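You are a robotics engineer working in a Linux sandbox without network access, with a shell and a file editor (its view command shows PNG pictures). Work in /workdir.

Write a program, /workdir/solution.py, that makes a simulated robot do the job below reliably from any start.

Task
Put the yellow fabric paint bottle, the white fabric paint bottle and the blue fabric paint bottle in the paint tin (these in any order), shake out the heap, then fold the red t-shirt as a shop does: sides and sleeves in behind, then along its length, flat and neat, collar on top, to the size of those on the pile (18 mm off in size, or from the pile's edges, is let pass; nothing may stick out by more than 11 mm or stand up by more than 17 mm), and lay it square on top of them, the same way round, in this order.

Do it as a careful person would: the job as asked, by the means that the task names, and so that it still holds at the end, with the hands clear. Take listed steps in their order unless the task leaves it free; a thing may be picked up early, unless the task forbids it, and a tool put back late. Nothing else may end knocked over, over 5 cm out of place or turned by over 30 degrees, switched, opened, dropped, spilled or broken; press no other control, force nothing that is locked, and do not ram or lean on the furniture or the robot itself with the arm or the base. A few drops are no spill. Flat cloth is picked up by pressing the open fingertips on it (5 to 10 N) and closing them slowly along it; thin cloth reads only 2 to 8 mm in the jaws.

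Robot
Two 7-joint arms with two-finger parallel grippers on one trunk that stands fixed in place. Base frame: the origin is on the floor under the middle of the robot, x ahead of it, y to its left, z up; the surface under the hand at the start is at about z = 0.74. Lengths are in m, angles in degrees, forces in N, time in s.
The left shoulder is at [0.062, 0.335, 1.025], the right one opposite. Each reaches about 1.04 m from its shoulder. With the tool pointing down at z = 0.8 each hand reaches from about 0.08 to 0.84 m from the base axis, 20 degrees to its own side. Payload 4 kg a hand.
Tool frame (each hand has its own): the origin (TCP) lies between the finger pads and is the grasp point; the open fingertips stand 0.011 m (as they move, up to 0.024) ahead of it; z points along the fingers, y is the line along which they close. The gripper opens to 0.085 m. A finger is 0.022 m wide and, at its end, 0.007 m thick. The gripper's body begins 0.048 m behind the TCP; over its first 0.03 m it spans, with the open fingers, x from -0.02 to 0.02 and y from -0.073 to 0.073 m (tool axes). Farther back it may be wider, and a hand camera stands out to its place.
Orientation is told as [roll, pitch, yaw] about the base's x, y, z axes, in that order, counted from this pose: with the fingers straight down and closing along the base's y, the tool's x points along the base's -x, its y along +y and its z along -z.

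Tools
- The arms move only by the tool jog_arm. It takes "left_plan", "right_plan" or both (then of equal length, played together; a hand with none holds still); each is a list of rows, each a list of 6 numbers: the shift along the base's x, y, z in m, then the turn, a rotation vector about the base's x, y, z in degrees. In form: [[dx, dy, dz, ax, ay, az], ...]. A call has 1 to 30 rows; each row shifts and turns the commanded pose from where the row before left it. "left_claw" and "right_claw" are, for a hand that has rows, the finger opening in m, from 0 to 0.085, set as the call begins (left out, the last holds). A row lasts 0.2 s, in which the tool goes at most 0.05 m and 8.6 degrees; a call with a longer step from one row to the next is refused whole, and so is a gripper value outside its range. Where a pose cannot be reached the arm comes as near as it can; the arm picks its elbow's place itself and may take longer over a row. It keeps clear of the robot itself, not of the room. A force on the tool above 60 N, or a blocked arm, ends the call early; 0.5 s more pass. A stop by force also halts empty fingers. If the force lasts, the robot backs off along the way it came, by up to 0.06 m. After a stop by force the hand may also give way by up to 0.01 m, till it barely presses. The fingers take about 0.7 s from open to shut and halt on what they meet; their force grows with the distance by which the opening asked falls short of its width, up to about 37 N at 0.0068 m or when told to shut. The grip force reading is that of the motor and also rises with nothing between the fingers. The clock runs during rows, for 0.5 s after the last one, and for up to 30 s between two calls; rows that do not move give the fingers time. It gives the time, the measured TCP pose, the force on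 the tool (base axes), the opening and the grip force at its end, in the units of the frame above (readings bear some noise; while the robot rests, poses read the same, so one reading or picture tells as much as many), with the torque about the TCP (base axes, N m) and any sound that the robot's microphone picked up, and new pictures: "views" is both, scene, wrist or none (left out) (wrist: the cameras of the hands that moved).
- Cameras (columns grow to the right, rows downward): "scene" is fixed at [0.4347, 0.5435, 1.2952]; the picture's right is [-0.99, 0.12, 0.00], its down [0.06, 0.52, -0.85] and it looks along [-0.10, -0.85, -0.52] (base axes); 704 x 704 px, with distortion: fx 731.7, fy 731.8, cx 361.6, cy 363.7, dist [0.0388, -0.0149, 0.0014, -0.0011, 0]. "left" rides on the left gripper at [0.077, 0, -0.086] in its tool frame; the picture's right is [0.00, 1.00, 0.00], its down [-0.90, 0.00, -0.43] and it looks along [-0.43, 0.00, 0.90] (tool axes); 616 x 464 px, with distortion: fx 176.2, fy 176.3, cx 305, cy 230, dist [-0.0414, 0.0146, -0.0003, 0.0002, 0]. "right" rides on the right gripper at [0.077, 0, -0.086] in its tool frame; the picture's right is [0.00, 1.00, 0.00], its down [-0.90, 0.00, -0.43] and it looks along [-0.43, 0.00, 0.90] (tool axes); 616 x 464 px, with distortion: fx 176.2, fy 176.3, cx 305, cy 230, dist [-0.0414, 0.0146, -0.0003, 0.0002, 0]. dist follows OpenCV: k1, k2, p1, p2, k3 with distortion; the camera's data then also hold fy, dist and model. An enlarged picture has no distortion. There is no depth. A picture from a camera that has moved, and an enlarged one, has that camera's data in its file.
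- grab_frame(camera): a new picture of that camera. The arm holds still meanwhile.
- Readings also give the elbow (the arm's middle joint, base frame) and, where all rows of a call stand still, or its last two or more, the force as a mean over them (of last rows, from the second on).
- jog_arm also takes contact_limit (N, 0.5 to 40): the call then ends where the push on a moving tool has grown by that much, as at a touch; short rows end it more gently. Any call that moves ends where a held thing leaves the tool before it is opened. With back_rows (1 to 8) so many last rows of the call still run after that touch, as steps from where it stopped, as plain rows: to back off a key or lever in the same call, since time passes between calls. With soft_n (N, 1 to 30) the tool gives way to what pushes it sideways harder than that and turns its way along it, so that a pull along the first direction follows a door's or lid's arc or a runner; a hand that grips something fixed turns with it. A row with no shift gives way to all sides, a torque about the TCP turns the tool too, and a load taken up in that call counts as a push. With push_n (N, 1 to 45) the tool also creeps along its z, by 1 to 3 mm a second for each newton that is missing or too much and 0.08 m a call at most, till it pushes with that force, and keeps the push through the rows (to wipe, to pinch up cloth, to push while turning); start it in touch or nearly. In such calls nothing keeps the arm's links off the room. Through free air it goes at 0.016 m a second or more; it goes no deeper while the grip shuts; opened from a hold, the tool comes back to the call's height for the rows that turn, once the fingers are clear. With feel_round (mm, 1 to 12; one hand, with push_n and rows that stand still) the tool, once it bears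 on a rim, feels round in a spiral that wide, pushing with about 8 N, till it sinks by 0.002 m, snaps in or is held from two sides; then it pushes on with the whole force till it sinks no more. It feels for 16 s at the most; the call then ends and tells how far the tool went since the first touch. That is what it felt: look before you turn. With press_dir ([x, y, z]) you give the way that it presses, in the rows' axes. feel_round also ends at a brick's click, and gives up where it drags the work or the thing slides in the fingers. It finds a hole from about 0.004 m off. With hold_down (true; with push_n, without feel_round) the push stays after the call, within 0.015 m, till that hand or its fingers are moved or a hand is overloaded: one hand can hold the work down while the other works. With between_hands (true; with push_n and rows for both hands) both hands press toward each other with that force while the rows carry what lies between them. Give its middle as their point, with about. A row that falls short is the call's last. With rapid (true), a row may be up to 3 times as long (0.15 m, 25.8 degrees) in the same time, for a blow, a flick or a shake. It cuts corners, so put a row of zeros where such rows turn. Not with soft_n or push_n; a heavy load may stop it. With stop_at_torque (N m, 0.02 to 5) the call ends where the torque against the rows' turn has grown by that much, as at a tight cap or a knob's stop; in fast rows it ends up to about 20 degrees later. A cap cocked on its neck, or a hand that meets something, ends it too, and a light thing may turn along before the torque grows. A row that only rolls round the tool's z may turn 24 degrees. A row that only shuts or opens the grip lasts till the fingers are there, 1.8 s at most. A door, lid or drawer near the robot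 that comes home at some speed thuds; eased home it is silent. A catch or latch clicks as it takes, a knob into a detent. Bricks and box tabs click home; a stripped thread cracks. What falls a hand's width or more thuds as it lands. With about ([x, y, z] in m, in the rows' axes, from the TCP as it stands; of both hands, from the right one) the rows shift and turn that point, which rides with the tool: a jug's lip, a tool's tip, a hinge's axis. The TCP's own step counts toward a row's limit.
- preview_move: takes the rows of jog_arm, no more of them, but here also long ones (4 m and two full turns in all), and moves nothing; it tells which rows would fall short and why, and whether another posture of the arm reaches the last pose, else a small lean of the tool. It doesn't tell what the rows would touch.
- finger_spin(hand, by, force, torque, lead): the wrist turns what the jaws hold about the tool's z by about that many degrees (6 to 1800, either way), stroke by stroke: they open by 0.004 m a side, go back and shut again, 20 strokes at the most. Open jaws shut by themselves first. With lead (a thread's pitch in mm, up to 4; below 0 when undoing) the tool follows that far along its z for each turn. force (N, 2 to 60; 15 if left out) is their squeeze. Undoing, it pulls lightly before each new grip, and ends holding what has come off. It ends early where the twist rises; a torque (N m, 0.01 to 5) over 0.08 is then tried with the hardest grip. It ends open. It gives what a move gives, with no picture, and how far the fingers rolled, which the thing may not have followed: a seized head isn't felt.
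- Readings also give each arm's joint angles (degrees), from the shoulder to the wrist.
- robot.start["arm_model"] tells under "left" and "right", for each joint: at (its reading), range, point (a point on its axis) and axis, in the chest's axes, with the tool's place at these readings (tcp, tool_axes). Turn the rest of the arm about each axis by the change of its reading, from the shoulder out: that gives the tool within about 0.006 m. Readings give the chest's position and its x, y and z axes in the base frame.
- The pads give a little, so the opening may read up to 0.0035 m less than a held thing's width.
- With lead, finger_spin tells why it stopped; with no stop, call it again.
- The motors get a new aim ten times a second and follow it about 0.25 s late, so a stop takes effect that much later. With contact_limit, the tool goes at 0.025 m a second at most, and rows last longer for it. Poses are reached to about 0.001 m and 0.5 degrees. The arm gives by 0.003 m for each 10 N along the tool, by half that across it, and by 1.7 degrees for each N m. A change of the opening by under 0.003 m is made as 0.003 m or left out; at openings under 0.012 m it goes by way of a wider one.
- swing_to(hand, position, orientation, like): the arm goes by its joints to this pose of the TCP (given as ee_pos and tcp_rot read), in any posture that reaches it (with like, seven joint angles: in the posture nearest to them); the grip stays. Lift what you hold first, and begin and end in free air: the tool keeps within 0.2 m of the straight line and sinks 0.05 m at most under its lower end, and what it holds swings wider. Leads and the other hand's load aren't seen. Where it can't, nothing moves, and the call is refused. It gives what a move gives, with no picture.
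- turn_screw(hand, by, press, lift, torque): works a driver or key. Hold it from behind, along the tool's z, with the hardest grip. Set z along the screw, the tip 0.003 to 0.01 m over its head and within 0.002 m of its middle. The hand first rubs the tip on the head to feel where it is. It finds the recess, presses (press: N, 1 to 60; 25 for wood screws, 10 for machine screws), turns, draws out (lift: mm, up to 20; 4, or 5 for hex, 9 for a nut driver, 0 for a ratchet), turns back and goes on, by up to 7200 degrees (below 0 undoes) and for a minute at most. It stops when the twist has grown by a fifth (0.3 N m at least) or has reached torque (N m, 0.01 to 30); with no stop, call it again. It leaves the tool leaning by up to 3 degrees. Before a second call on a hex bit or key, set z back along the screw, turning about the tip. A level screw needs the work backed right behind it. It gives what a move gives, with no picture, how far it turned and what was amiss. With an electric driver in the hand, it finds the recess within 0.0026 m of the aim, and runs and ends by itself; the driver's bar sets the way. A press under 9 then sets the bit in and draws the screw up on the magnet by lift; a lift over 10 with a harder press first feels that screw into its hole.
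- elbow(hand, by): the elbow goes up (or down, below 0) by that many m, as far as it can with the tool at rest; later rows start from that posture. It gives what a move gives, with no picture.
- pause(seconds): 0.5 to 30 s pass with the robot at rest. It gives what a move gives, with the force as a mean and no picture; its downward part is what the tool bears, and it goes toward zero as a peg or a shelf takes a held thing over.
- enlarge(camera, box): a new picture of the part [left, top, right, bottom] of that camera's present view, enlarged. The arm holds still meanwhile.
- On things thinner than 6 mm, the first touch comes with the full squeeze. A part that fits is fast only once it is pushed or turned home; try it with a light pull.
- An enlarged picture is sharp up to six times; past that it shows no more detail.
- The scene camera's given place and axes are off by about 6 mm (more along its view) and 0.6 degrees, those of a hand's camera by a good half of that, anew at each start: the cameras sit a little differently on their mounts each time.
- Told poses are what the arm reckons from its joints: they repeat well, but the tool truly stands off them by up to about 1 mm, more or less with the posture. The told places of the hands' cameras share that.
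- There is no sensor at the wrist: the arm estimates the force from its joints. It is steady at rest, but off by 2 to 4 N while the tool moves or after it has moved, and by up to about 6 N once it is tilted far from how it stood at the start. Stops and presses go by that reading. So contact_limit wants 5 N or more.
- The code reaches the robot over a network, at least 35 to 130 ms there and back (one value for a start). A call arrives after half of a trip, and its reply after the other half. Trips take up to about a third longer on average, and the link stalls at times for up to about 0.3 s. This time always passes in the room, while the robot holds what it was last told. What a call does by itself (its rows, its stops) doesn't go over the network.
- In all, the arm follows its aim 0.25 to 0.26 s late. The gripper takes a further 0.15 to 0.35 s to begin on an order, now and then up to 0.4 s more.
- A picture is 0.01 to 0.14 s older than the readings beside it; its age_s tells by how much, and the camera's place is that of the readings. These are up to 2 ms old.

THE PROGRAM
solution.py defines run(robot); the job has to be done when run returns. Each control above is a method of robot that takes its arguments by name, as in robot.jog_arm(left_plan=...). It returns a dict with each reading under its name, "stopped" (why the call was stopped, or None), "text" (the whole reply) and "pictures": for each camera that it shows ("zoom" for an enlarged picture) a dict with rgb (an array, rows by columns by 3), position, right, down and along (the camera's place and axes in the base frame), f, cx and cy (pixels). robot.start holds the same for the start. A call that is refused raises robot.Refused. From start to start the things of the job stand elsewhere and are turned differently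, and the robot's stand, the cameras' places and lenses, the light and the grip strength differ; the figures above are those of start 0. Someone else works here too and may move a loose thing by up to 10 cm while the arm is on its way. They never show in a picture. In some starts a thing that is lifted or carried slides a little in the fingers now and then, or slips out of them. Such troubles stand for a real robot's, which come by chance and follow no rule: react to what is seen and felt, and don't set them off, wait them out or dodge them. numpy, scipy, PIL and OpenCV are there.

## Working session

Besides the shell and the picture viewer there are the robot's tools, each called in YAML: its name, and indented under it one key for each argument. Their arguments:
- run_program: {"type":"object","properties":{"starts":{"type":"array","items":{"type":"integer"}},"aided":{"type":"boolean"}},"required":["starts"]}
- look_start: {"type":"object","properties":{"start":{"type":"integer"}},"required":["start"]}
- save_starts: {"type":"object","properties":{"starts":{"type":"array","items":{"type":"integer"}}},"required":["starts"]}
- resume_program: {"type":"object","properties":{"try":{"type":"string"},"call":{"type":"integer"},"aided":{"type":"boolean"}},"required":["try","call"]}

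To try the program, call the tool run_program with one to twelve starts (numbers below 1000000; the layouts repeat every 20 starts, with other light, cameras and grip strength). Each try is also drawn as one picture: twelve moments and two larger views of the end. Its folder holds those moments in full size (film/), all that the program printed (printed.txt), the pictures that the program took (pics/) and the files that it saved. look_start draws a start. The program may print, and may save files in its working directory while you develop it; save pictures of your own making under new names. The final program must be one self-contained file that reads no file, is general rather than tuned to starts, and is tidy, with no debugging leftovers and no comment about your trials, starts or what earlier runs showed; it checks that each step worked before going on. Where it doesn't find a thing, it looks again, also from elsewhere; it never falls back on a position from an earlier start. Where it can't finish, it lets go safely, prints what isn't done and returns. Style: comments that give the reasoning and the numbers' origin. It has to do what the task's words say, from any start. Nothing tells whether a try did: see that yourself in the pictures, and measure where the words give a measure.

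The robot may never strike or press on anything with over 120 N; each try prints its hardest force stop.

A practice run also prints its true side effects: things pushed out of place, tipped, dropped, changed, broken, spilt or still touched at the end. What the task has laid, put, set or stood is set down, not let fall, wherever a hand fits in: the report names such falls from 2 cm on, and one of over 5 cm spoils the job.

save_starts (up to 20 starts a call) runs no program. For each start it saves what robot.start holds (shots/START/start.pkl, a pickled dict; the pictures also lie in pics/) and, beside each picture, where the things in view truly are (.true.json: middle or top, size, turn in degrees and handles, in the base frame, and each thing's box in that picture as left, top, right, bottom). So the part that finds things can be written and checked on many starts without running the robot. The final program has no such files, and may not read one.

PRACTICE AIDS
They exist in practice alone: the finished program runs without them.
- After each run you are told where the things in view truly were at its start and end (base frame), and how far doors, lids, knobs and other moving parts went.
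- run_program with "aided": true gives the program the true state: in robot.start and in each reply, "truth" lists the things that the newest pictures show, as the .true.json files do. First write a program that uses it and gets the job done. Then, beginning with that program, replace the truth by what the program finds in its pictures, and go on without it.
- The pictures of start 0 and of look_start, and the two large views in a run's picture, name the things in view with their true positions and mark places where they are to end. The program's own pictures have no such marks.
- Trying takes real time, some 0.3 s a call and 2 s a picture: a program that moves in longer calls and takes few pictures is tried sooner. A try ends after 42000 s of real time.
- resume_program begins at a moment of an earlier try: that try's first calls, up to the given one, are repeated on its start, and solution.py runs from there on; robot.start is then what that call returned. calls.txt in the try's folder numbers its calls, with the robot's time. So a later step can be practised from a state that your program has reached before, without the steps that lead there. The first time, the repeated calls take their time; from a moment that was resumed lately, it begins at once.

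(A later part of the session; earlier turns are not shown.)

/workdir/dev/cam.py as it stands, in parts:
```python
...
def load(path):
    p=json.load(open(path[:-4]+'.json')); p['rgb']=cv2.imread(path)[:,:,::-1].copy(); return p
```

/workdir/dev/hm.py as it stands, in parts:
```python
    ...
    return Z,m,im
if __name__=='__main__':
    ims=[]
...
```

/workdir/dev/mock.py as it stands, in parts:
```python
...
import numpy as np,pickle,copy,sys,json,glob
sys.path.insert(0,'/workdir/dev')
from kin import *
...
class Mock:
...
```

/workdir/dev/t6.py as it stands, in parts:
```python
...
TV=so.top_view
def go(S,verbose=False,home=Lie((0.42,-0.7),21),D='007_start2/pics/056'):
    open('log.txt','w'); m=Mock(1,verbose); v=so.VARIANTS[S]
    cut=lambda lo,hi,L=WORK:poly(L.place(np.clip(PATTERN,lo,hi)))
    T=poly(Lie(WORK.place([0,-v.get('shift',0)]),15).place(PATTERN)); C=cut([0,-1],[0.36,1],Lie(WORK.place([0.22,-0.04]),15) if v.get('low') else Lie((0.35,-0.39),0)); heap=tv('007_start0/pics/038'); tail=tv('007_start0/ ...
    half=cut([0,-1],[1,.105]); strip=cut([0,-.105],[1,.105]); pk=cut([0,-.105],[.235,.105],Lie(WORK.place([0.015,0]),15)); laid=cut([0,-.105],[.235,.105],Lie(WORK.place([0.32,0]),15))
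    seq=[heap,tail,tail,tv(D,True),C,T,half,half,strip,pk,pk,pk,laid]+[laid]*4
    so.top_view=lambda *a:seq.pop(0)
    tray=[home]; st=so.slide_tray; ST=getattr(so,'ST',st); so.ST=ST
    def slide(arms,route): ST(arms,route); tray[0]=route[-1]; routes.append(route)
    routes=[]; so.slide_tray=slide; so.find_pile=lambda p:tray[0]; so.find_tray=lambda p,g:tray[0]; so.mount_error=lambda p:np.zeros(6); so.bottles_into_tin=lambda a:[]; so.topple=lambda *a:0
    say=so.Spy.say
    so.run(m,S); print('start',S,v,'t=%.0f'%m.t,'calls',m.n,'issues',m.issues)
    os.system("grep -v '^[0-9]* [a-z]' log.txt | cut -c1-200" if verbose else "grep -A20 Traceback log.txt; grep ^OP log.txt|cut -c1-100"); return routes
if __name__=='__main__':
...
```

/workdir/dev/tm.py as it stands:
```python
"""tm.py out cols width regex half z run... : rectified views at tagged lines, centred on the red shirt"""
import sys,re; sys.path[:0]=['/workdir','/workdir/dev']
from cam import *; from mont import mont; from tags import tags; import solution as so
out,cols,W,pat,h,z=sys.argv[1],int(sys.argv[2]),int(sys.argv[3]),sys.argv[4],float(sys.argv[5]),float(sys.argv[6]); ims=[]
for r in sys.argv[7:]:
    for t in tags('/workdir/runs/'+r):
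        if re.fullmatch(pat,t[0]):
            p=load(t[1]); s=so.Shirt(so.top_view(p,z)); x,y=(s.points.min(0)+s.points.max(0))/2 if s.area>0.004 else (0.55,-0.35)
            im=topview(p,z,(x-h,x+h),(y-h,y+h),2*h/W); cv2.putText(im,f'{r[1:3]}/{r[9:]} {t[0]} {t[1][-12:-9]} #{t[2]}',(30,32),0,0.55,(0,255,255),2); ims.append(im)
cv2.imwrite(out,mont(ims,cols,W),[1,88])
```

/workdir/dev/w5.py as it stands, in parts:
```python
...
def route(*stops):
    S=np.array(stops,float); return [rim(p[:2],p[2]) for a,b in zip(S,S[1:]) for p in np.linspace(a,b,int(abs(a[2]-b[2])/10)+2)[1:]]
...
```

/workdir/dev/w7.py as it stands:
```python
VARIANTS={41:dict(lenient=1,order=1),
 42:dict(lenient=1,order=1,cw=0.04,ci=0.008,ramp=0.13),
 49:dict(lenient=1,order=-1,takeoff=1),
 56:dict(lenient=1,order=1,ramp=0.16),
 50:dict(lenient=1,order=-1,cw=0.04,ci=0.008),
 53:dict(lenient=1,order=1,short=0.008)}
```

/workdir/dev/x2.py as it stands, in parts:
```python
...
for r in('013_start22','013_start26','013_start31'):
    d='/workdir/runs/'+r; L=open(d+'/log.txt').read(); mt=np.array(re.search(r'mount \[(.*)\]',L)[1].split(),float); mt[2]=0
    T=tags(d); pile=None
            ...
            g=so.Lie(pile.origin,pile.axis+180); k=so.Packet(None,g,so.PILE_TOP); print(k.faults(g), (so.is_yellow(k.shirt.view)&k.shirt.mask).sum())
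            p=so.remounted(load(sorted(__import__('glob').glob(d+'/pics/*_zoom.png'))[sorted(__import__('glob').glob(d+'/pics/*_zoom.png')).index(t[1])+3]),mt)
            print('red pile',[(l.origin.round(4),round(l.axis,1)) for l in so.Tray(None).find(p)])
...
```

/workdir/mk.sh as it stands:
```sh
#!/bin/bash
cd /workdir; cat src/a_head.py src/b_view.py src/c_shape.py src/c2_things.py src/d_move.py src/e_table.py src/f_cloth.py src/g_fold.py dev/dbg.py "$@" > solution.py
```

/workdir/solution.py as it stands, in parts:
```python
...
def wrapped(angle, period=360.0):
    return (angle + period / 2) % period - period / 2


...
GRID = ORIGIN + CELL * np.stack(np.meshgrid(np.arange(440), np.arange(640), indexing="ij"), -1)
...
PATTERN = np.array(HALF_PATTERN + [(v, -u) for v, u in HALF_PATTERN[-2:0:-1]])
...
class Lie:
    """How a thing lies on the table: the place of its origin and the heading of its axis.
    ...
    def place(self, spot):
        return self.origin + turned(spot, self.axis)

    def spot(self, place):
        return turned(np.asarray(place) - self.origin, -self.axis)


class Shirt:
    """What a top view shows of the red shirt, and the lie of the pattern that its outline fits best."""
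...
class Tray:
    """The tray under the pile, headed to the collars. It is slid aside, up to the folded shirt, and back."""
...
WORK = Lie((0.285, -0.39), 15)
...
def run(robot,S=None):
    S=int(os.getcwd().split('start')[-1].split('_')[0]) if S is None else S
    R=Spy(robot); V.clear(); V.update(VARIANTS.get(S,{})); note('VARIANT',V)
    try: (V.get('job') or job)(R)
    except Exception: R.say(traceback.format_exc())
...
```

```bash
cd /workdir; cat > dev/t7.py <<'EOF'
import sys,os; sys.path[:0]=['/workdir','/workdir/dev']; os.chdir('/tmp')
from mock import *; import solution as so, cv2
from cam import load
from solution import Lie,WORK,PATTERN
def poly(P,star=None):
    m=np.zeros(so.GRID.shape[:2]+(3,),np.uint8); cv2.fillPoly(m,[np.round((np.array(P)-so.ORIGIN)[:,::-1]/so.CELL).astype(np.int32)],(150,50,50))
    if star is not None: cv2.circle(m,tuple(int(c) for c in np.round((star-so.ORIGIN)[::-1]/so.CELL)),15,(200,180,30),-1)
    return m
def tv(f,flip=False):
    v=TV(load('/workdir/runs/'+f+'_zoom.png'),0.745)
    if flip:
        s=so.Shirt(v); q=Lie((0.37+0.08,-0.20-0.247),18).spot(s.outline); return poly(Lie((0.68,-0.39),0).place(q*[-1,1]))
    return v
TV=so.top_view; ST=so.Tray.slide
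def go(S,verbose=False,home=Lie((0.42,-0.7),21),D='007_start2/pics/056'):
    open('log.txt','w'); m=Mock(1,verbose); v=getattr(so,'VARIANTS',{}).get(S,{})
    cut=lambda lo,hi,L=WORK,star=False:poly(L.place(np.clip(PATTERN,lo,hi)),L.place([0.15,0]) if star else None)
    T=poly(WORK.place(PATTERN)); C=cut([0,-1],[0.36,1],Lie((0.35,-0.39),0)); heap=tv('007_start0/pics/038'); tail=tv('007_start0/pics/045')
    half=cut([0,-1],[1,.105]); strip=cut([0,-.105],[1,.105]); pk=cut([0,-.105],[.235,.105],Lie(WORK.place([0.015,0]),15),1); laid=cut([0,-.105],[.235,.105],Lie(WORK.place([0.325,0]),15),1)
    seq=[heap,tail,tail,tail,tv(D,True),C,T,half,strip,strip,pk,pk,pk,laid]+[laid,pk]*4
    so.top_view=lambda *a:seq.pop(0)
    tray=[home]
    def slide(self,route): routes.append([self.lie]+route); ST(self,route); tray[0]=route[-1]
    routes=[]; so.Tray.slide=slide; so.find_pile=lambda *p:tray[0]; so.find_tray=lambda p,g:tray[0]; so.mount_error=lambda p:np.zeros(6); so.bottles_into_tin=lambda a:[]; so.topple=lambda *a:0
    (so.run(m,S) if hasattr(so,'VARIANTS') else so.run(m)); print('start',S,v,'t=%.0f'%m.t,'calls',m.n,'issues',m.issues)
    os.system("grep -v '^[0-9]* [a-z]' log.txt | cut -c1-200" if verbose else "grep -A20 Traceback log.txt; grep '^OP\|^The' log.txt|cut -c1-100"); return routes
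if __name__=='__main__':
    R=go(int(sys.argv[1]),True)
    for S in sys.argv[2:]: go(int(S))
    for r in R[1:]:
        L=np.array([[*l.origin,so.wrapped(l.axis+80)-80] for l in r]); P=np.concatenate([np.linspace(a,b,20) for a,b in zip(L,L[1:])])
        pk=WORK.place([[v,u] for v in np.linspace(0.01,.25,10) for u in(-.11,0,.11)]); gi=np.array([[0.87,y] for y in np.linspace(-.88,-.62,8)])
        d=lambda Q:min(np.linalg.norm(np.maximum(abs(Lie(p[:2],p[2]).spot(Q))-so.TRAY_SIZE/2,0),axis=1).min() for p in P)
        C=np.concatenate([Lie(p[:2],p[2]).place(so.TRAY_SIZE/2*[[1,1],[1,-1],[-1,1],[-1,-1]]) for p in P])
        print('packet',d(pk).round(3),'gingham',d(gi).round(3),'board',d(np.array([[0.45,-0.1],[0.54,-0.1],[0.63,-0.1],[0.63,0]])).round(3),C.min(0).round(3),C.max(0).round(3))
EOF
time python3 dev/t7.py 49 41 56 | grep -v "^  #"
```

```text
  swing left [17. 22.  2. 84. -1. 75. -1.] 0.0
  swing right [-0. 11.  0. 71. -0. 93.  0.] 0.0
  swing right [-0. 11.  0. 71. -0. 93.  0.] 0.0
  swing right [-0. 11.  0. 71. -0. 93.  0.] 0.0
pile (([ 0.42, -0.7 ]), 21.0) (([ 0.42, -0.7 ]), 21.0)
pile (([ 0.39 , -0.865]), 0.0) (([ 0.39 , -0.865]), 0.0)
mount [0. 0. 0. 0. 0. 0.]
STATE 0.028 [ 0.137 -0.233] 4.0     0.00 0.00 0.09 [[0.0, 0.0, 0.0, -0.029, -0.091], [0.0, 0.0, 0.0, -0.245, -0.207]]
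OP heap
tail [ 0.624 -0.178] 0.459
tail [ 0.624 -0.178] 0.459
tail [ 0.624 -0.178] 0.459
STATE 0.102 [ 0.825 -0.18 ] -138.2  YOKE   0.00 0.15 1.00 [[0.0, -0.093, 0.031, 0.146, 0.238], [0.0, -0.19, -0.183, -0.256, -0.205]]
OP right cuff
tail [ 0.691 -0.135] 0.515
STATE 0.181 [ 0.285 -0.389] 15.0 HEM YOKE  FLAT 1.00 1.00 1.00 [[0.175, 0.176, 0.178, 0.262, 0.208], [-0.176, -0.177, -0.178, -0.264, -0.21]]
left spots {'left': ([0.337, 0.253]), 'right': ([0.02066023, 0.16236613])}
FOLD 0.141 [ 0.285 -0.393] 14.8  YOKE   0.83 0.50 0.88 [[0.112, 0.112, 0.113, 0.113, 0.113], [-0.172, -0.173, -0.173, -0.256, -0.206]]
right spot [ 0.337 -0.253] -0.11788622495326904
FOLD 0.101 [ 0.285 -0.393] 14.8  YOKE   0.64 0.00 0.70 [[0.112, 0.112, 0.113, 0.113, 0.113], [-0.106, -0.105, -0.105, -0.103, -0.104]]
right spot [ 0.02135089 -0.09299703] -0.10396976532717357
FOLD 0.101 [ 0.285 -0.393] 14.8  YOKE   0.64 0.00 0.70 [[0.112, 0.112, 0.113, 0.113, 0.113], [-0.106, -0.105, -0.105, -0.103, -0.104]]
STRIP [ 0.285 -0.39 ] 15.1 [[0.109, 0.109, 0.109, 0.109, 0.109, 0.109, 0.109, 0.108, 0.108, 0.108, 0.108, 0.108, 0.109], [-0.109, -0.109, -0.109, -0.109, -0.109, -0.109, -0.109, -0.109, -0.108, -0.108
HEM [0.012 0.012 0.013 0.013 0.013 0.013 0.012 0.012] 0.0005 [[0.109, 0.109, 0.109], [-0.108, -0.108, -0.108]]
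PACKET [ 0.413 -0.356] 14.9 [0.245 0.22 ] [0.    0.    0.001 0.   ] []
STEREO packet None
pile (([ 0.39 , -0.865]), 0.0) (([ 0.39 , -0.865]), 0.0)
pile (([ 0.7148, -0.275 ]), (-165.1)) (([ 0.7148, -0.275 ]), (-165.1))
PACKET [ 0.413 -0.356] 14.9 [0.245 0.22 ] [0.    0.    0.001 0.   ] []
drag spots {'left': ([0.11418231, 0.08311775]), 'right': ([ 0.11440737, -0.08280401])}
PACKET [ 0.713 -0.276] 15.0 [0.246 0.22 ] [0.    0.    0.    0.001] []
LAID [-0.002  0.   ] 0.1 [-0.124 -0.109] [0.12  0.109] []
STEREO laid None
pile (([ 0.7148, -0.275 ]), (-165.1)) (([ 0.7148, -0.275 ]), (-165.1))
pile (([ 0.39 , -0.865]), 0.0) (([ 0.39 , -0.865]), 0.0)
The red shirt is not folded and laid on the pile as asked: it test.
pile (([ 0.39 , -0.865]), 0.0) (([ 0.39 , -0.865]), 0.0)
pile (([ 0.42, -0.7 ]), 21.0) (([ 0.42, -0.7 ]), 21.0)
STEREO home None
OP heap
OP right cuff
OP heap
OP right cuff
 r[-17, 33, 16, 133, -29, 18, 73]
  swing right [-0. 11.  0. 71. -0. 93.  0.] 0.0
The red shirt is not folded and laid on the pile as asked: it test.
start 49 {'lenient': 1, 'order': -1, 'takeoff': 1} t=315 calls 152 issues []
start 41 {'lenient': 1, 'order': 1} t=277 calls 133 issues []
start 56 {'lenient': 1, 'order': 1, 'ramp': 0.16} t=277 calls 133 issues []
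packet 0.036 gingham 0.053 board 0.056 [ 0.233 -1.   ] [ 0.987 -0.092]
packet 0.036 gingham 0.053 board 0.056 [ 0.233 -1.   ] [ 0.987 -0.092]
packet 0.074 gingham 0.257 board 0.419 [ 0.227 -1.   ] [ 0.613 -0.518]/workdir/dev/t7.py:26: SyntaxWarning: invalid escape sequence '\|'
  os.system("grep -v '^[0-9]* [a-z]' log.txt | cut -c1-200" if verbose else "grep -A20 Traceback log.txt; grep '^OP\|^The' log.txt|cut -c1-100"); return routes

real	0m22.826s
user	0m22.818s
sys	0m0.217s
```

```bash
cd /workdir; sed -i 's/V.get(.cap.,6000)/V.get("cap",6500)/' dev/dbg.py; ./mk.sh dev/w7.py; python3 -c "import solution"
```

```text
(no output)
```

run_program:
  starts: [41,42,49,50,53,56]
  aided: true

```text
start 41: the program ran to its end; ended at 414 s after 208 calls; force stops 0; side effects: none; picture: runs/014_start41/film.png
truly, at the start (base frame, m): fabric paint bottle middle [0.494, 0.068, 0.784], turned -86.0 degrees; paint tin top [0.34, -0.029, 0.744], turned -57.0 degrees; fabric paint bottle middle [0.506, -0.022, 0.784], turned -86.0 degrees; fabric paint bottle middle [0.582, 0.029, 0.784], turned -86.0 degrees; red t-shirt middle [0.485, -0.362, 0.777], its own corners (two of the hem, then the upper outer ends) [[0.497, -0.43, 0.742], [0.468, -0.385, 0.742], [0.475, -0.252, 0.741], [0.548, -0.376, 0.745]], the middle of its top edge [0.492, -0.328, 0.798], 16% lying open; mixing board middle [0.537, 0.026, 0.742], turned -86.0 degrees; paint tin middle [0.34, -0.029, 0.757], turned -57.0 degrees
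truly, at the end (base frame, m): fabric paint bottle middle [0.317, 0.003, 0.783], turned -85.0 degrees; paint tin top [0.34, -0.029, 0.744], turned -57.0 degrees; fabric paint bottle middle [0.341, -0.03, 0.783], turned -87.0 degrees; fabric paint bottle middle [0.361, -0.062, 0.783], turned -85.0 degrees; red t-shirt middle [0.553, -0.407, 0.75], its own corners (two of the hem, then the upper outer ends) [[0.324, -0.221, 0.742], [0.34, -0.556, 0.742], [0.671, -0.542, 0.768], [0.669, -0.209, 0.755]], the middle of its top edge [0.606, -0.477, 0.762], 62% lying open; mixing board middle [0.537, 0.026, 0.742], turned -86.0 degrees; paint tin middle [0.34, -0.029, 0.757], turned -57.0 degrees
The red shirt is not folded and laid on the pile as asked: overtime.

start 42: the program ran to its end; ended at 445 s after 216 calls; force stops 0; side effects: none; picture: runs/014_start42/film.png
truly, at the start (base frame, m): fabric paint bottle middle [0.5, 0.06, 0.784], turned -90.0 degrees; paint tin top [0.346, 0.017, 0.744], turned -108.0 degrees; fabric paint bottle middle [0.505, -0.03, 0.784], turned -90.0 degrees; fabric paint bottle middle [0.585, 0.015, 0.784], turned -90.0 degrees; red t-shirt middle [0.465, -0.338, 0.777], its own corners (two of the hem, then the upper outer ends) [[0.453, -0.27, 0.742], [0.483, -0.314, 0.742], [0.475, -0.447, 0.741], [0.402, -0.324, 0.745]], the middle of its top edge [0.458, -0.372, 0.798], 16% lying open; paint tin middle [0.346, 0.017, 0.757], turned -108.0 degrees; mixing board middle [0.54, 0.015, 0.742], turned -90.0 degrees
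truly, at the end (base frame, m): fabric paint bottle middle [0.365, 0.058, 0.783], turned -89.0 degrees; paint tin top [0.346, 0.017, 0.744], turned -108.0 degrees; fabric paint bottle middle [0.353, 0.019, 0.783], turned -96.0 degrees; fabric paint bottle middle [0.339, -0.019, 0.783], turned -86.0 degrees; red t-shirt middle [0.556, -0.382, 0.745], its own corners (two of the hem, then the upper outer ends) [[0.328, -0.542, 0.743], [0.335, -0.215, 0.751], [0.67, -0.122, 0.755], [0.672, -0.644, 0.761]], the middle of its top edge [0.566, -0.387, 0.746], 73% lying open; mixing board middle [0.54, 0.015, 0.742], turned -90.0 degrees; paint tin middle [0.346, 0.017, 0.757], turned -108.0 degrees
The red shirt is not folded and laid on the pile as asked: overtime.

start 49: the program ran to its end; ended at 531 s after 268 calls; force stops 0; side effects: none; picture: runs/014_start49/film.png
truly, at the start (base frame, m): fabric paint bottle middle [0.5, 0.06, 0.784], turned -90.0 degrees; paint tin top [0.373, 0.039, 0.744], turned -110.0 degrees; fabric paint bottle middle [0.505, -0.03, 0.784], turned -90.0 degrees; fabric paint bottle middle [0.585, 0.015, 0.784], turned -90.0 degrees; red t-shirt middle [0.484, -0.34, 0.775], its own corners (two of the hem, then the upper outer ends) [[0.404, -0.335, 0.742], [0.479, -0.317, 0.741], [0.501, -0.438, 0.741], [0.423, -0.267, 0.743]], the middle of its top edge [0.575, -0.393, 0.741], 17% lying open; paint tin middle [0.373, 0.039, 0.757], turned -110.0 degrees; mixing board middle [0.54, 0.015, 0.742], turned -90.0 degrees; folded green t-shirt middle [0.423, -0.644, 0.777], turned -100.0 degrees; folded blue t-shirt middle [0.43, -0.651, 0.756], turned -102.0 degrees
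truly, at the end (base frame, m): fabric paint bottle middle [0.388, 0.077, 0.783], turned -90.0 degrees; paint tin top [0.373, 0.039, 0.744], turned -110.0 degrees; fabric paint bottle middle [0.374, 0.04, 0.783], turned -90.0 degrees; fabric paint bottle middle [0.361, 0.002, 0.783], turned -90.0 degrees; red t-shirt middle [0.393, -0.369, 0.772], its own corners (two of the hem, then the upper outer ends) [[0.282, -0.465, 0.765], [0.363, -0.394, 0.799], [0.405, -0.336, 0.792], [0.36, -0.379, 0.745]], the middle of its top edge [0.361, -0.429, 0.812], 16% lying open; mixing board middle [0.54, 0.015, 0.742], turned -90.0 degrees; paint tin middle [0.373, 0.039, 0.757], turned -110.0 degrees
The red shirt is not folded and laid on the pile as asked: it test.

start 50: the program ran to its end; ended at 467 s after 226 calls; force stops 0; side effects: none; picture: runs/014_start50/film.png
truly, at the start (base frame, m): fabric paint bottle middle [0.5, 0.06, 0.784], turned -90.0 degrees; paint tin top [0.361, 0.036, 0.744], turned -75.0 degrees; fabric paint bottle middle [0.505, -0.03, 0.784], turned -90.0 degrees; fabric paint bottle middle [0.585, 0.015, 0.784], turned -90.0 degrees; red t-shirt middle [0.465, -0.338, 0.777], its own corners (two of the hem, then the upper outer ends) [[0.453, -0.27, 0.742], [0.483, -0.314, 0.742], [0.475, -0.447, 0.741], [0.402, -0.324, 0.745]], the middle of its top edge [0.458, -0.372, 0.798], 16% lying open; paint tin middle [0.361, 0.036, 0.757], turned -75.0 degrees; mixing board middle [0.54, 0.015, 0.742], turned -90.0 degrees
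truly, at the end (base frame, m): fabric paint bottle middle [0.356, 0.074, 0.783], turned -90.0 degrees; paint tin top [0.361, 0.036, 0.744], turned -75.0 degrees; fabric paint bottle middle [0.367, 0.036, 0.783], turned -90.0 degrees; fabric paint bottle middle [0.377, -0.002, 0.783], turned -90.0 degrees; red t-shirt middle [0.562, -0.391, 0.747], its own corners (two of the hem, then the upper outer ends) [[0.466, -0.336, 0.742], [0.677, -0.13, 0.752], [0.339, -0.269, 0.745], [0.666, -0.658, 0.741]], the middle of its top edge [0.449, -0.536, 0.742], 62% lying open; mixing board middle [0.54, 0.015, 0.742], turned -90.0 degrees; paint tin middle [0.361, 0.036, 0.757], turned -75.0 degrees
The red shirt is not folded and laid on the pile as asked: overtime.

start 53: the program ran to its end; ended at 427 s after 230 calls; force stops 0; side effects: none; picture: runs/014_start53/film.png
truly, at the start (base frame, m): fabric paint bottle middle [0.5, 0.06, 0.784], turned -90.0 degrees; paint tin top [0.37, -0.06, 0.744], turned -111.0 degrees; fabric paint bottle middle [0.505, -0.03, 0.784], turned -90.0 degrees; fabric paint bottle middle [0.585, 0.015, 0.784], turned -90.0 degrees; red t-shirt middle [0.484, -0.34, 0.775], its own corners (two of the hem, then the upper outer ends) [[0.404, -0.335, 0.742], [0.479, -0.317, 0.741], [0.501, -0.438, 0.741], [0.423, -0.267, 0.743]], the middle of its top edge [0.575, -0.393, 0.741], 17% lying open; mixing board middle [0.54, 0.015, 0.742], turned -90.0 degrees; paint tin middle [0.37, -0.06, 0.757], turned -111.0 degrees
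truly, at the end (base frame, m): fabric paint bottle middle [0.388, -0.025, 0.783], turned -89.0 degrees; paint tin top [0.37, -0.06, 0.744], turned -111.0 degrees; fabric paint bottle middle [0.372, -0.062, 0.783], turned -89.0 degrees; fabric paint bottle middle [0.357, -0.098, 0.783], turned -90.0 degrees; red t-shirt middle [0.417, -0.72, 0.799], its own corners (two of the hem, then the upper outer ends) [[0.527, -0.71, 0.796], [0.527, -0.789, 0.797], [0.428, -0.83, 0.793], [0.388, -0.652, 0.802]], the middle of its top edge [0.529, -0.736, 0.795], 30% lying open; mixing board middle [0.54, 0.015, 0.742], turned -90.0 degrees; paint tin middle [0.37, -0.06, 0.757], turned -111.0 degrees
The red shirt is not folded and laid on the pile as asked: it is not of the pile's size.

start 56: the program ran to its end; ended at 491 s after 235 calls; force stops 0; side effects: none; picture: runs/014_start56/film.png
truly, at the start (base frame, m): fabric paint bottle middle [0.491, 0.06, 0.784], turned -77.0 degrees; paint tin top [0.346, -0.051, 0.744], turned -118.0 degrees; fabric paint bottle middle [0.516, -0.026, 0.784], turned -77.0 degrees; fabric paint bottle middle [0.584, 0.035, 0.784], turned -77.0 degrees; red t-shirt middle [0.466, -0.36, 0.775], its own corners (two of the hem, then the upper outer ends) [[0.547, -0.364, 0.742], [0.471, -0.383, 0.741], [0.45, -0.262, 0.741], [0.527, -0.433, 0.743]], the middle of its top edge [0.375, -0.307, 0.741], 17% lying open; mixing board middle [0.54, 0.025, 0.742], turned -77.0 degrees; paint tin middle [0.346, -0.051, 0.757], turned -118.0 degrees; folded green t-shirt middle [0.404, -0.723, 0.777], turned -90.0 degrees; folded blue t-shirt middle [0.41, -0.721, 0.756], turned -91.0 degrees; shirt tray middle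 [0.408, -0.722, 0.747], turned -90.0 degrees
truly, at the end (base frame, m): fabric paint bottle middle [0.365, -0.011, 0.783], turned -77.0 degrees; paint tin top [0.346, -0.051, 0.744], turned -118.0 degrees; fabric paint bottle middle [0.346, -0.047, 0.783], turned -77.0 degrees; fabric paint bottle middle [0.328, -0.081, 0.783], turned -76.0 degrees; red t-shirt middle [0.566, -0.381, 0.747], its own corners (two of the hem, then the upper outer ends) [[0.289, -0.496, 0.742], [0.37, -0.154, 0.746], [0.699, -0.236, 0.751], [0.634, -0.561, 0.741]], the middle of its top edge [0.659, -0.434, 0.742], 80% lying open; mixing board middle [0.54, 0.025, 0.742], turned -77.0 degrees; paint tin middle [0.346, -0.051, 0.757], turned -118.0 degrees
The red shirt is not folded and laid on the pile as asked: overtime.
```

```bash
cd /workdir; for s in 41 42 49 50 53 56; do echo "=== $s"; grep "^STATE\|^OP\|^tail\|^FOLD\|^HEM\|^PACKET\|^LAID\|^SLIP\|^UNTIDY\|^The\|^mount\|^right spot\|^STRIP\|Traceback" runs/014_start$s/log.txt | cut -c1-190; grep -o "real=[0-9]*" runs/014_start$s/log.txt | tail -1; done
```

```text
=== 41
mount [ 0.001  -0.002  -0.0067 -0.0047  0.003  -0.0001]
STATE 0.029 [ 0.304 -0.054] -84.5     0.00 0.00 0.04 [[0.0, 0.0, 0.165, 0.248, 0.189], [0.0, 0.0, 0.097, 0.045, 0.095]]
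OP heap
tail [ 0.676 -0.238] 0.413
tail [ 0.577 -0.209] 0.423
tail [ 0.546 -0.309] 0.327
tail [ 0.612 -0.286] 0.354
STATE 0.052 [ 1.026 -0.351] -169.7     0.00 0.00 0.57 [[0.0, 0.0, 0.0, -0.023, 0.198], [0.0, 0.0, 0.0, -0.239, -0.237]]
OP heap
tail [ 0.663 -0.254] 0.395
tail [ 0.567 -0.221] 0.411
tail [ 0.647 -0.241] 0.404
tail [ 0.633 -0.254] 0.387
STATE 0.076 [ 0.831 -0.238] -119.0  YOKE   0.03 0.43 0.70 [[-0.128, -0.066, -0.031, -0.007, 0.092], [-0.183, -0.169, -0.175, -0.257, -0.208]]
OP cuffs {'left': ([ 0.44414679, -0.42097859]), 'right': ([ 0.70226901, -0.62046199])}
STATE 0.116 [ 0.763 -0.414] 164.0   UP  0.07 0.54 0.45 [[0.178, 0.159, 0.191, 0.249, 0.209], [0.116, -0.131, -0.111, -0.099, -0.084]]
The red shirt is not folded and laid on the pile as asked: overtime.
real=6862
=== 42
mount [ 0.007  -0.002  -0.0056  0.0006 -0.0004 -0.0002]
STATE 0.030 [ 0.664 -0.638] 100.0     0.00 0.00 0.07 [[0.0, 0.0, 0.161, 0.253, 0.222], [0.0, 0.0, 0.098, 0.039, 0.084]]
OP heap
tail [ 0.626 -0.183] 0.455
tail [ 0.7   -0.232] 0.427
tail [ 0.681 -0.184] 0.466
STATE 0.070 [ 0.783 -0.547] 139.1   UP  0.19 0.08 0.16 [[0.164, 0.126, 0.123, -0.048, -0.072], [0.095, 0.012, -0.128, -0.259, -0.201]]
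OP ends {'left': ([ 0.66506695, -0.14558531]), 'right': ([ 0.52668828, -0.46602494])}
STATE 0.101 [ 0.544 -0.624] 128.7   UP  0.09 0.35 0.34 [[-0.064, 0.067, 0.095, -0.036, 0.026], [-0.144, -0.172, -0.174, -0.258, -0.208]]
OP heap
tail [ 0.581 -0.196] 0.438
STATE 0.086 [ 0.782 -0.16 ] -111.7  YOKE UP  0.00 0.07 0.79 [[-0.063, -0.027, 0.004, 0.044, 0.112], [-0.102, -0.137, -0.168, -0.26, -0.206]]
OP cuffs {'left': ([ 0.42230341, -0.38491022]), 'right': ([ 0.73149038, -0.60371154])}
STATE 0.122 [ 0.807 -0.446] 163.8     0.26 0.44 0.41 [[0.172, 0.157, 0.188, 0.259, 0.208], [0.082, 0.009, -0.196, -0.111, -0.081]]
OP ends {'left': ([ 0.68057778, -0.19438889]), 'right': ([ 0.3520922 , -0.28195035])}
STATE 0.147 [ 0.486 -0.545] 88.7 HEM    0.64 1.00 0.00 [[0.163, 0.171, 0.173, 0.259, -0.109], [-0.163, -0.171, -0.171, -0.255, -0.215]]
OP right cuff
tail [ 0.732 -0.197] 0.471
STATE 0.123 [ 0.776 -0.248] -140.0  YOKE UP  0.17 0.46 1.00 [[-0.082, -0.006, 0.091, 0.259, 0.184], [-0.166, -0.169, -0.172, -0.252, -0.201]]
OP cuffs {'left': ([ 0.34861644, -0.28097945]), 'right': ([ 0.68066667, -0.64089655])}
STATE 0.134 [ 0.328 -0.384] 0.0 HEM    0.98 1.00 0.00 [[0.174, 0.178, 0.178, 0.242, 0.0], [-0.172, -0.172, -0.176, -0.254, 0.0]]
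The red shirt is not folded and laid on the pile as asked: overtime.
real=6670
=== 49
mount [-0.0015  0.0044 -0.0078  0.001   0.0015 -0.0004]
STATE 0.029 [ 0.771 -0.104] -163.5     0.00 0.00 0.21 [[0.0, 0.0, 0.0, 0.245, 0.23], [0.0, 0.0, 0.0, 0.054, 0.041]]
OP heap
tail [ 0.608 -0.281] 0.359
tail [ 0.672 -0.226] 0.425
tail [ 0.702 -0.182] 0.473
STATE 0.125 [ 0.782 -0.237] -135.4  YOKE UP  0.16 0.46 1.00 [[-0.092, -0.01, 0.086, 0.246, 0.205], [-0.162, -0.171, -0.175, -0.257, -0.21]]
OP cuffs {'left': ([ 0.3579507 , -0.29970423]), 'right': ([ 0.71115094, -0.6567673 ])}
STATE 0.138 [ 0.328 -0.384] 0.0 HEM    1.00 1.00 0.00 [[0.178, 0.178, 0.178, 0.248, 0.0], [-0.176, -0.176, -0.178, -0.246, 0.0]]
OP hem {'left': ([ 0.323, -0.215]), 'right': ([ 0.3272, -0.5516])}
STATE 0.173 [ 0.289 -0.39 ] 16.0 HEM YOKE   0.71 1.00 1.00 [[0.184, 0.181, 0.179, 0.218, 0.199], [-0.175, -0.175, -0.178, -0.212, -0.202]]
OP cuffs {'left': ([ 0.59926636, -0.10233645]), 'right': ([ 0.70647792, -0.47055065])}
STATE 0.172 [ 0.299 -0.367] -4.0 HEM YOKE  FLAT 1.00 1.00 1.00 [[0.18, 0.18, 0.179, 0.23, 0.191], [-0.173, -0.175, -0.176, -0.221, -0.201]]
OP hem {'left': ([ 0.3036, -0.1968]), 'right': ([ 0.2872, -0.5376])}
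STATE 0.174 [ 0.289 -0.39 ] 16.0 HEM YOKE  FLAT 0.98 1.00 1.00 [[0.182, 0.18, 0.179, 0.226, 0.199], [-0.173, -0.175, -0.18, -0.223, -0.211]]
FOLD 0.140 [ 0.287 -0.382] 16.0  YOKE   0.48 0.50 0.88 [[0.109, 0.115, 0.113, 0.109, 0.109], [-0.17, -0.171, -0.177, -0.225, -0.211]]
right spot [ 0.337      -0.20974396] -0.12181279933105461
FOLD 0.108 [ 0.287 -0.382] 16.0  YOKE   0.78 0.07 0.73 [[0.105, 0.112, 0.108, 0.101, 0.1], [-0.163, -0.123, -0.117, -0.112, -0.115]]
right spot [ 0.03207302 -0.15552582] -0.10598053161630518
FOLD 0.105 [ 0.287 -0.382] 16.0  YOKE   0.60 0.00 0.73 [[0.105, 0.111, 0.108, 0.101, 0.1], [-0.112, -0.123, -0.119, -0.114, -0.115]]
STRIP [ 0.288 -0.386] 15.5 [[0.113, 0.115, 0.116, 0.116, 0.115, 0.114, 0.114, 0.112, 0.108, 0.108, 0.107, 0.106, 0.107], [-0.11, -0.115, -0.117, -0.118, -0.117, -0.115, -0.113, -0.111, -0.10
HEM [0.003 0.004 0.004 0.005 0.006 0.007 0.007 0.007] 0.0025 [[0.124, 0.13, 0.131], [-0.108, -0.111, -0.115]]
PACKET [ 0.398 -0.356] 15.0 [0.236 0.234] [0.001 0.001 0.005 0.001] ["is not of the pile's size"]
PACKET [ 0.398 -0.356] 15.0 [0.237 0.234] [0.    0.001 0.006 0.001] ["is not of the pile's size"]
PACKET [ 0.683 -0.269] 16.3 [0.247 0.239] [0.003 0.001 0.013 0.   ] ["is not of the pile's size", 'has a part that sticks out']
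LAID [-0.014  0.001] -0.5 [-0.136 -0.117] [0.108 0.12 ] ["is not of the pile's size", 'has a part that sticks out']
The red shirt is not folded and laid on the pile as asked: it test.
real=6845
=== 50
mount [-0.0009 -0.0001  0.0074  0.0008  0.0017  0.0183]
STATE 0.030 [ 0.655 -0.64 ] 97.9     0.00 0.00 0.05 [[0.0, 0.0, 0.166, 0.259, 0.183], [0.0, 0.0, 0.099, 0.042, 0.09]]
OP heap
tail [ 0.62  -0.183] 0.454
tail [ 0.614 -0.213] 0.424
tail [ 0.594 -0.2  ] 0.435
STATE 0.097 [ 0.843 -0.56 ] 148.1  YOKE   0.00 0.31 0.86 [[0.0, 0.182, 0.169, 0.155, 0.115], [0.0, 0.114, -0.093, -0.257, -0.204]]
OP cuffs {'left': ([ 0.68015873, -0.16862857]), 'right': ([ 0.46203774, -0.48030818])}
STATE 0.147 [ 0.58 -0.6 ] 89.3  YOKE   0.81 0.50 0.91 [[0.162, 0.17, 0.177, 0.254, 0.213], [-0.132, -0.133, -0.131, -0.126, -0.127]]
OP right cuff
tail [ 0.595 -0.254] 0.381
tail [ 0.505 -0.22 ] 0.415
STATE 0.080 [ 0.611 -0.612] 61.8   UP  0.69 0.31 0.11 [[0.169, 0.186, 0.23, 0.255, 0.194], [-0.099, -0.026, 0.022, 0.064, 0.097]]
OP ends {'left': ([ 0.56291061, -0.18972067]), 'right': ([ 0.4885251 , -0.54542857])}
STATE 0.168 [ 0.491 -0.568] 88.7 HEM YOKE UP  0.74 0.83 0.98 [[0.17, 0.174, 0.176, 0.246, 0.192], [-0.146, -0.166, -0.174, -0.252, -0.206]]
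OP right cuff
tail [ 0.622 -0.173] 0.463
STATE 0.102 [ 0.806 -0.177] -128.0   UP  0.00 0.00 0.46 [[0.0, -0.0, 0.077, 0.135, 0.212], [0.0, -0.121, -0.154, -0.263, -0.214]]
OP ends {'left': ([ 0.67819255, -0.15871429]), 'right': ([ 0.39989809, -0.2886879 ])}
STATE 0.148 [ 0.374 -0.106] -60.4  YOKE UP  0.00 0.49 1.00 [[0.0, 0.147, 0.166, 0.257, 0.21], [0.0, -0.166, -0.175, -0.257, -0.208]]
OP right cuff
tail [ 0.658 -0.152] 0.491
STATE 0.118 [ 0.789 -0.238] -139.7  YOKE UP  0.12 0.43 1.00 [[-0.104, -0.023, 0.075, 0.197, 0.207], [-0.164, -0.172, -0.176, -0.255, -0.208]]
The red shirt is not folded and laid on the pile as asked: overtime.
real=7132
=== 53
mount [-0.0005 -0.0011  0.0005  0.0002 -0.001   0.0005]
STATE 0.028 [ 0.706 -0.039] -104.5     0.00 0.00 0.20 [[0.0, 0.0, 0.0, -0.054, -0.047], [0.0, 0.0, 0.0, -0.255, -0.206]]
OP heap
tail [ 0.645 -0.291] 0.356
tail [ 0.626 -0.17 ] 0.465
tail [ 0.619 -0.184] 0.453
STATE 0.116 [ 0.806 -0.556] 140.0  YOKE UP  0.07 0.44 1.00 [[0.167, 0.174, 0.171, 0.247, 0.198], [0.123, 0.034, -0.075, -0.252, -0.184]]
OP cuffs {'left': ([ 0.69792571, -0.14804571]), 'right': ([ 0.38675088, -0.52094737])}
STATE 0.131 [ 0.347 -0.42 ] 4.0 HEM    0.98 0.97 0.00 [[0.166, 0.176, 0.179, 0.24, 0.0], [-0.171, -0.175, -0.176, -0.255, 0.0]]
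OP hem {'left': ([ 0.345, -0.253]), 'right': ([ 0.3684, -0.5888])}
STATE 0.166 [ 0.278 -0.386] 15.6 HEM YOKE  FLAT 1.00 1.00 1.00 [[0.17, 0.173, 0.176, 0.219, 0.199], [-0.17, -0.174, -0.177, -0.205, -0.2]]
FOLD 0.139 [ 0.276 -0.378] 15.6  YOKE   0.79 0.50 0.88 [[0.112, 0.115, 0.113, 0.115, 0.116], [-0.172, -0.175, -0.179, -0.21, -0.199]]
right spot [ 0.02464469 -0.1598316 ] -0.10210951309073389
FOLD 0.120 [ 0.263 -0.34 ] 9.8  YOKE   0.40 0.00 0.89 [[0.065, 0.082, 0.092, 0.104, 0.113], [-0.137, -0.131, -0.161, -0.209, -0.196]]
right spot [ 0.337      -0.20977071] -0.12118226302103584
FOLD 0.102 [ 0.263 -0.339] 9.6  YOKE   0.41 0.00 0.75 [[0.065, 0.08, 0.092, 0.105, 0.114], [-0.14, -0.135, -0.133, -0.117, -0.109]]
STRIP [ 0.269 -0.38 ] 15.7 [[0.103, 0.105, 0.107, 0.108, 0.108, 0.109, 0.109, 0.109, 0.11, 0.111, 0.111, 0.113, 0.112], [-0.102, -0.101, -0.106, -0.11, -0.114, -0.114, -0.113, -0.111, -0.11,
HEM [0.003 0.008 0.008 0.01  0.01  0.011 0.009 0.008] 0.0047 [[0.118, 0.118, 0.12], [-0.097, -0.099, -0.101]]
PACKET [ 0.38  -0.349] 15.4 [0.244 0.234] [0.001 0.004 0.012 0.002] ["is not of the pile's size", 'has a part that sticks out']
PACKET [ 0.38  -0.349] 15.4 [0.245 0.234] [0.001 0.004 0.012 0.002] ["is not of the pile's size", 'has a part that sticks out']
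PACKET [ 0.688 -0.26 ] 15.7 [0.234 0.24 ] [0.001 0.003 0.001 0.   ] ["is not of the pile's size"]
LAID [0.003 0.005] -0.0 [-0.113 -0.114] [0.119 0.123] ["is not of the pile's size"]
The red shirt is not folded and laid on the pile as asked: it is not of the pile's size.
real=5587
=== 56
mount [ 0.0003 -0.0018 -0.     -0.0115  0.0074 -0.0183]
STATE 0.028 [ 0.224 -0.648] 72.0     0.00 0.00 0.18 [[0.0, 0.0, 0.0, -0.04, -0.051], [0.0, 0.0, 0.0, -0.265, -0.209]]
OP heap
tail [ 0.588 -0.267] 0.368
tail [ 0.569 -0.202] 0.43
tail [ 0.658 -0.177] 0.466
STATE 0.125 [ 0.777 -0.235] -136.0  YOKE UP  0.17 0.38 1.00 [[-0.08, -0.009, 0.092, 0.246, 0.187], [-0.155, -0.165, -0.174, -0.257, -0.211]]
OP cuffs {'left': ([ 0.35333333, -0.29435152]), 'right': ([ 0.70542857, -0.65070996])}
STATE 0.133 [ 0.341 -0.395] 1.5 HEM    1.00 0.99 0.00 [[0.177, 0.178, 0.182, 0.251, 0.0], [-0.174, -0.176, -0.175, -0.269, 0.0]]
OP hem {'left': ([ 0.3292, -0.2344]), 'right': ([ 0.3524, -0.5648])}
STATE 0.173 [ 0.291 -0.383] 15.2 HEM YOKE   0.21 1.00 1.00 [[0.173, 0.174, 0.177, 0.22, 0.201], [-0.172, -0.174, -0.178, -0.219, -0.193]]
OP cuffs {'left': ([ 0.61107463, -0.10051741]), 'right': ([ 0.70080174, -0.4652244 ])}
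STATE 0.173 [ 0.298 -0.384] 0.0 HEM YOKE  FLAT 1.00 1.00 1.00 [[0.178, 0.178, 0.176, 0.218, 0.2], [-0.174, -0.176, -0.178, -0.228, -0.2]]
OP hem {'left': ([ 0.2912, -0.2144]), 'right': ([ 0.2932, -0.5516])}
STATE 0.174 [ 0.293 -0.381] 13.1 HEM YOKE   0.52 1.00 1.00 [[0.174, 0.176, 0.179, 0.224, 0.205], [-0.177, -0.175, -0.176, -0.214, -0.199]]
OP cuffs {'left': ([ 0.60991837, -0.1040907 ]), 'right': ([ 0.71257541, -0.4724826 ])}
STATE 0.171 [ 0.299 -0.379] -4.4 HEM YOKE  FLAT 1.00 1.00 1.00 [[0.183, 0.184, 0.185, 0.235, 0.215], [-0.173, -0.172, -0.174, -0.213, -0.19]]
OP hem {'left': ([ 0.3104, -0.2032]), 'right': ([ 0.2892, -0.5456])}
STATE 0.175 [ 0.289 -0.388] 15.3 HEM YOKE   0.09 1.00 1.00 [[0.176, 0.178, 0.18, 0.227, 0.203], [-0.176, -0.175, -0.177, -0.217, -0.2]]
OP cuffs {'left': ([ 0.59847836, -0.0998861 ]), 'right': ([ 0.71666667, -0.4610796 ])}
STATE 0.171 [ 0.295 -0.361] -5.8 HEM YOKE  FLAT 1.00 1.00 1.00 [[0.173, 0.176, 0.18, 0.232, 0.206], [-0.176, -0.175, -0.177, -0.217, -0.19]]
OP hem {'left': ([ 0.3064, -0.1952]), 'right': ([ 0.2832, -0.5316])}
STATE 0.175 [ 0.291 -0.385] 15.0 HEM YOKE   0.05 1.00 1.00 [[0.177, 0.178, 0.18, 0.227, 0.2], [-0.175, -0.174, -0.177, -0.216, -0.2]]
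OP cuffs {'left': ([ 0.54186221, -0.09914405]), 'right': ([ 0.71212766, -0.46454374])}
STATE 0.148 [ 0.326 -0.326] -12.3 HEM    1.00 1.00 0.07 [[0.177, 0.177, 0.179, 0.225, -0.006], [-0.177, -0.176, -0.177, -0.225, -0.196]]
The red shirt is not folded and laid on the pile as asked: overtime.
real=7013
```

```bash
cd /workdir; python3 dev/tm.py v/a.jpg 5 380 'STATE' 0.32 0.745 014_start41 014_start42 014_start50; python3 dev/tm.py v/b.jpg 4 460 'STATE' 0.3 0.745 014_start56 014_start49
```

```text
(no output)
```

View /workdir/v/a.jpg

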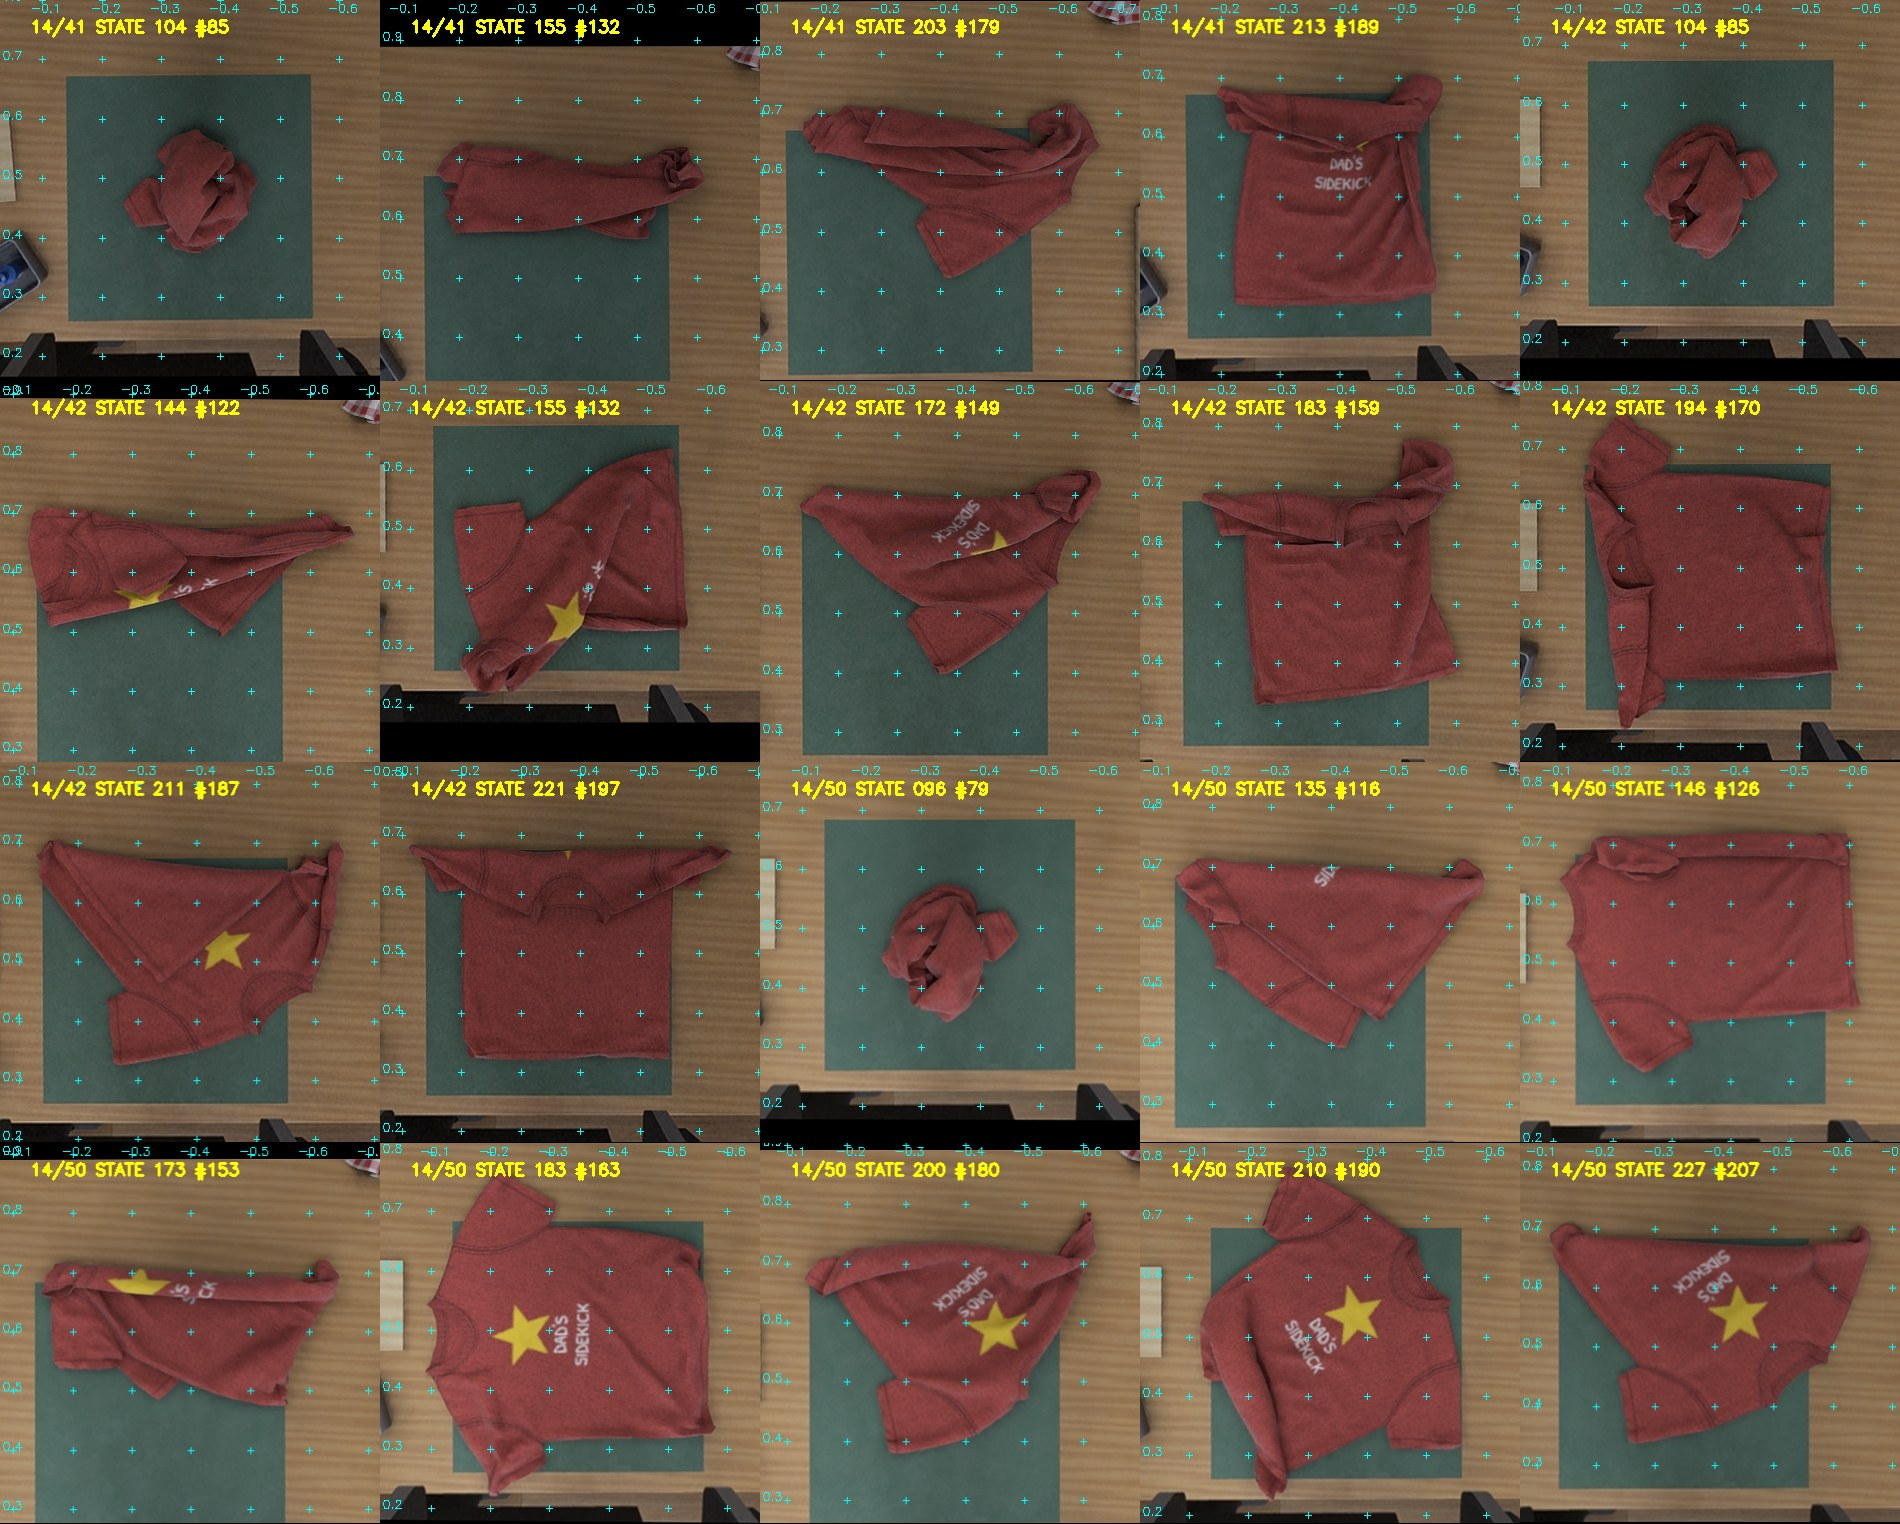

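View /workdir/v/b.jpg

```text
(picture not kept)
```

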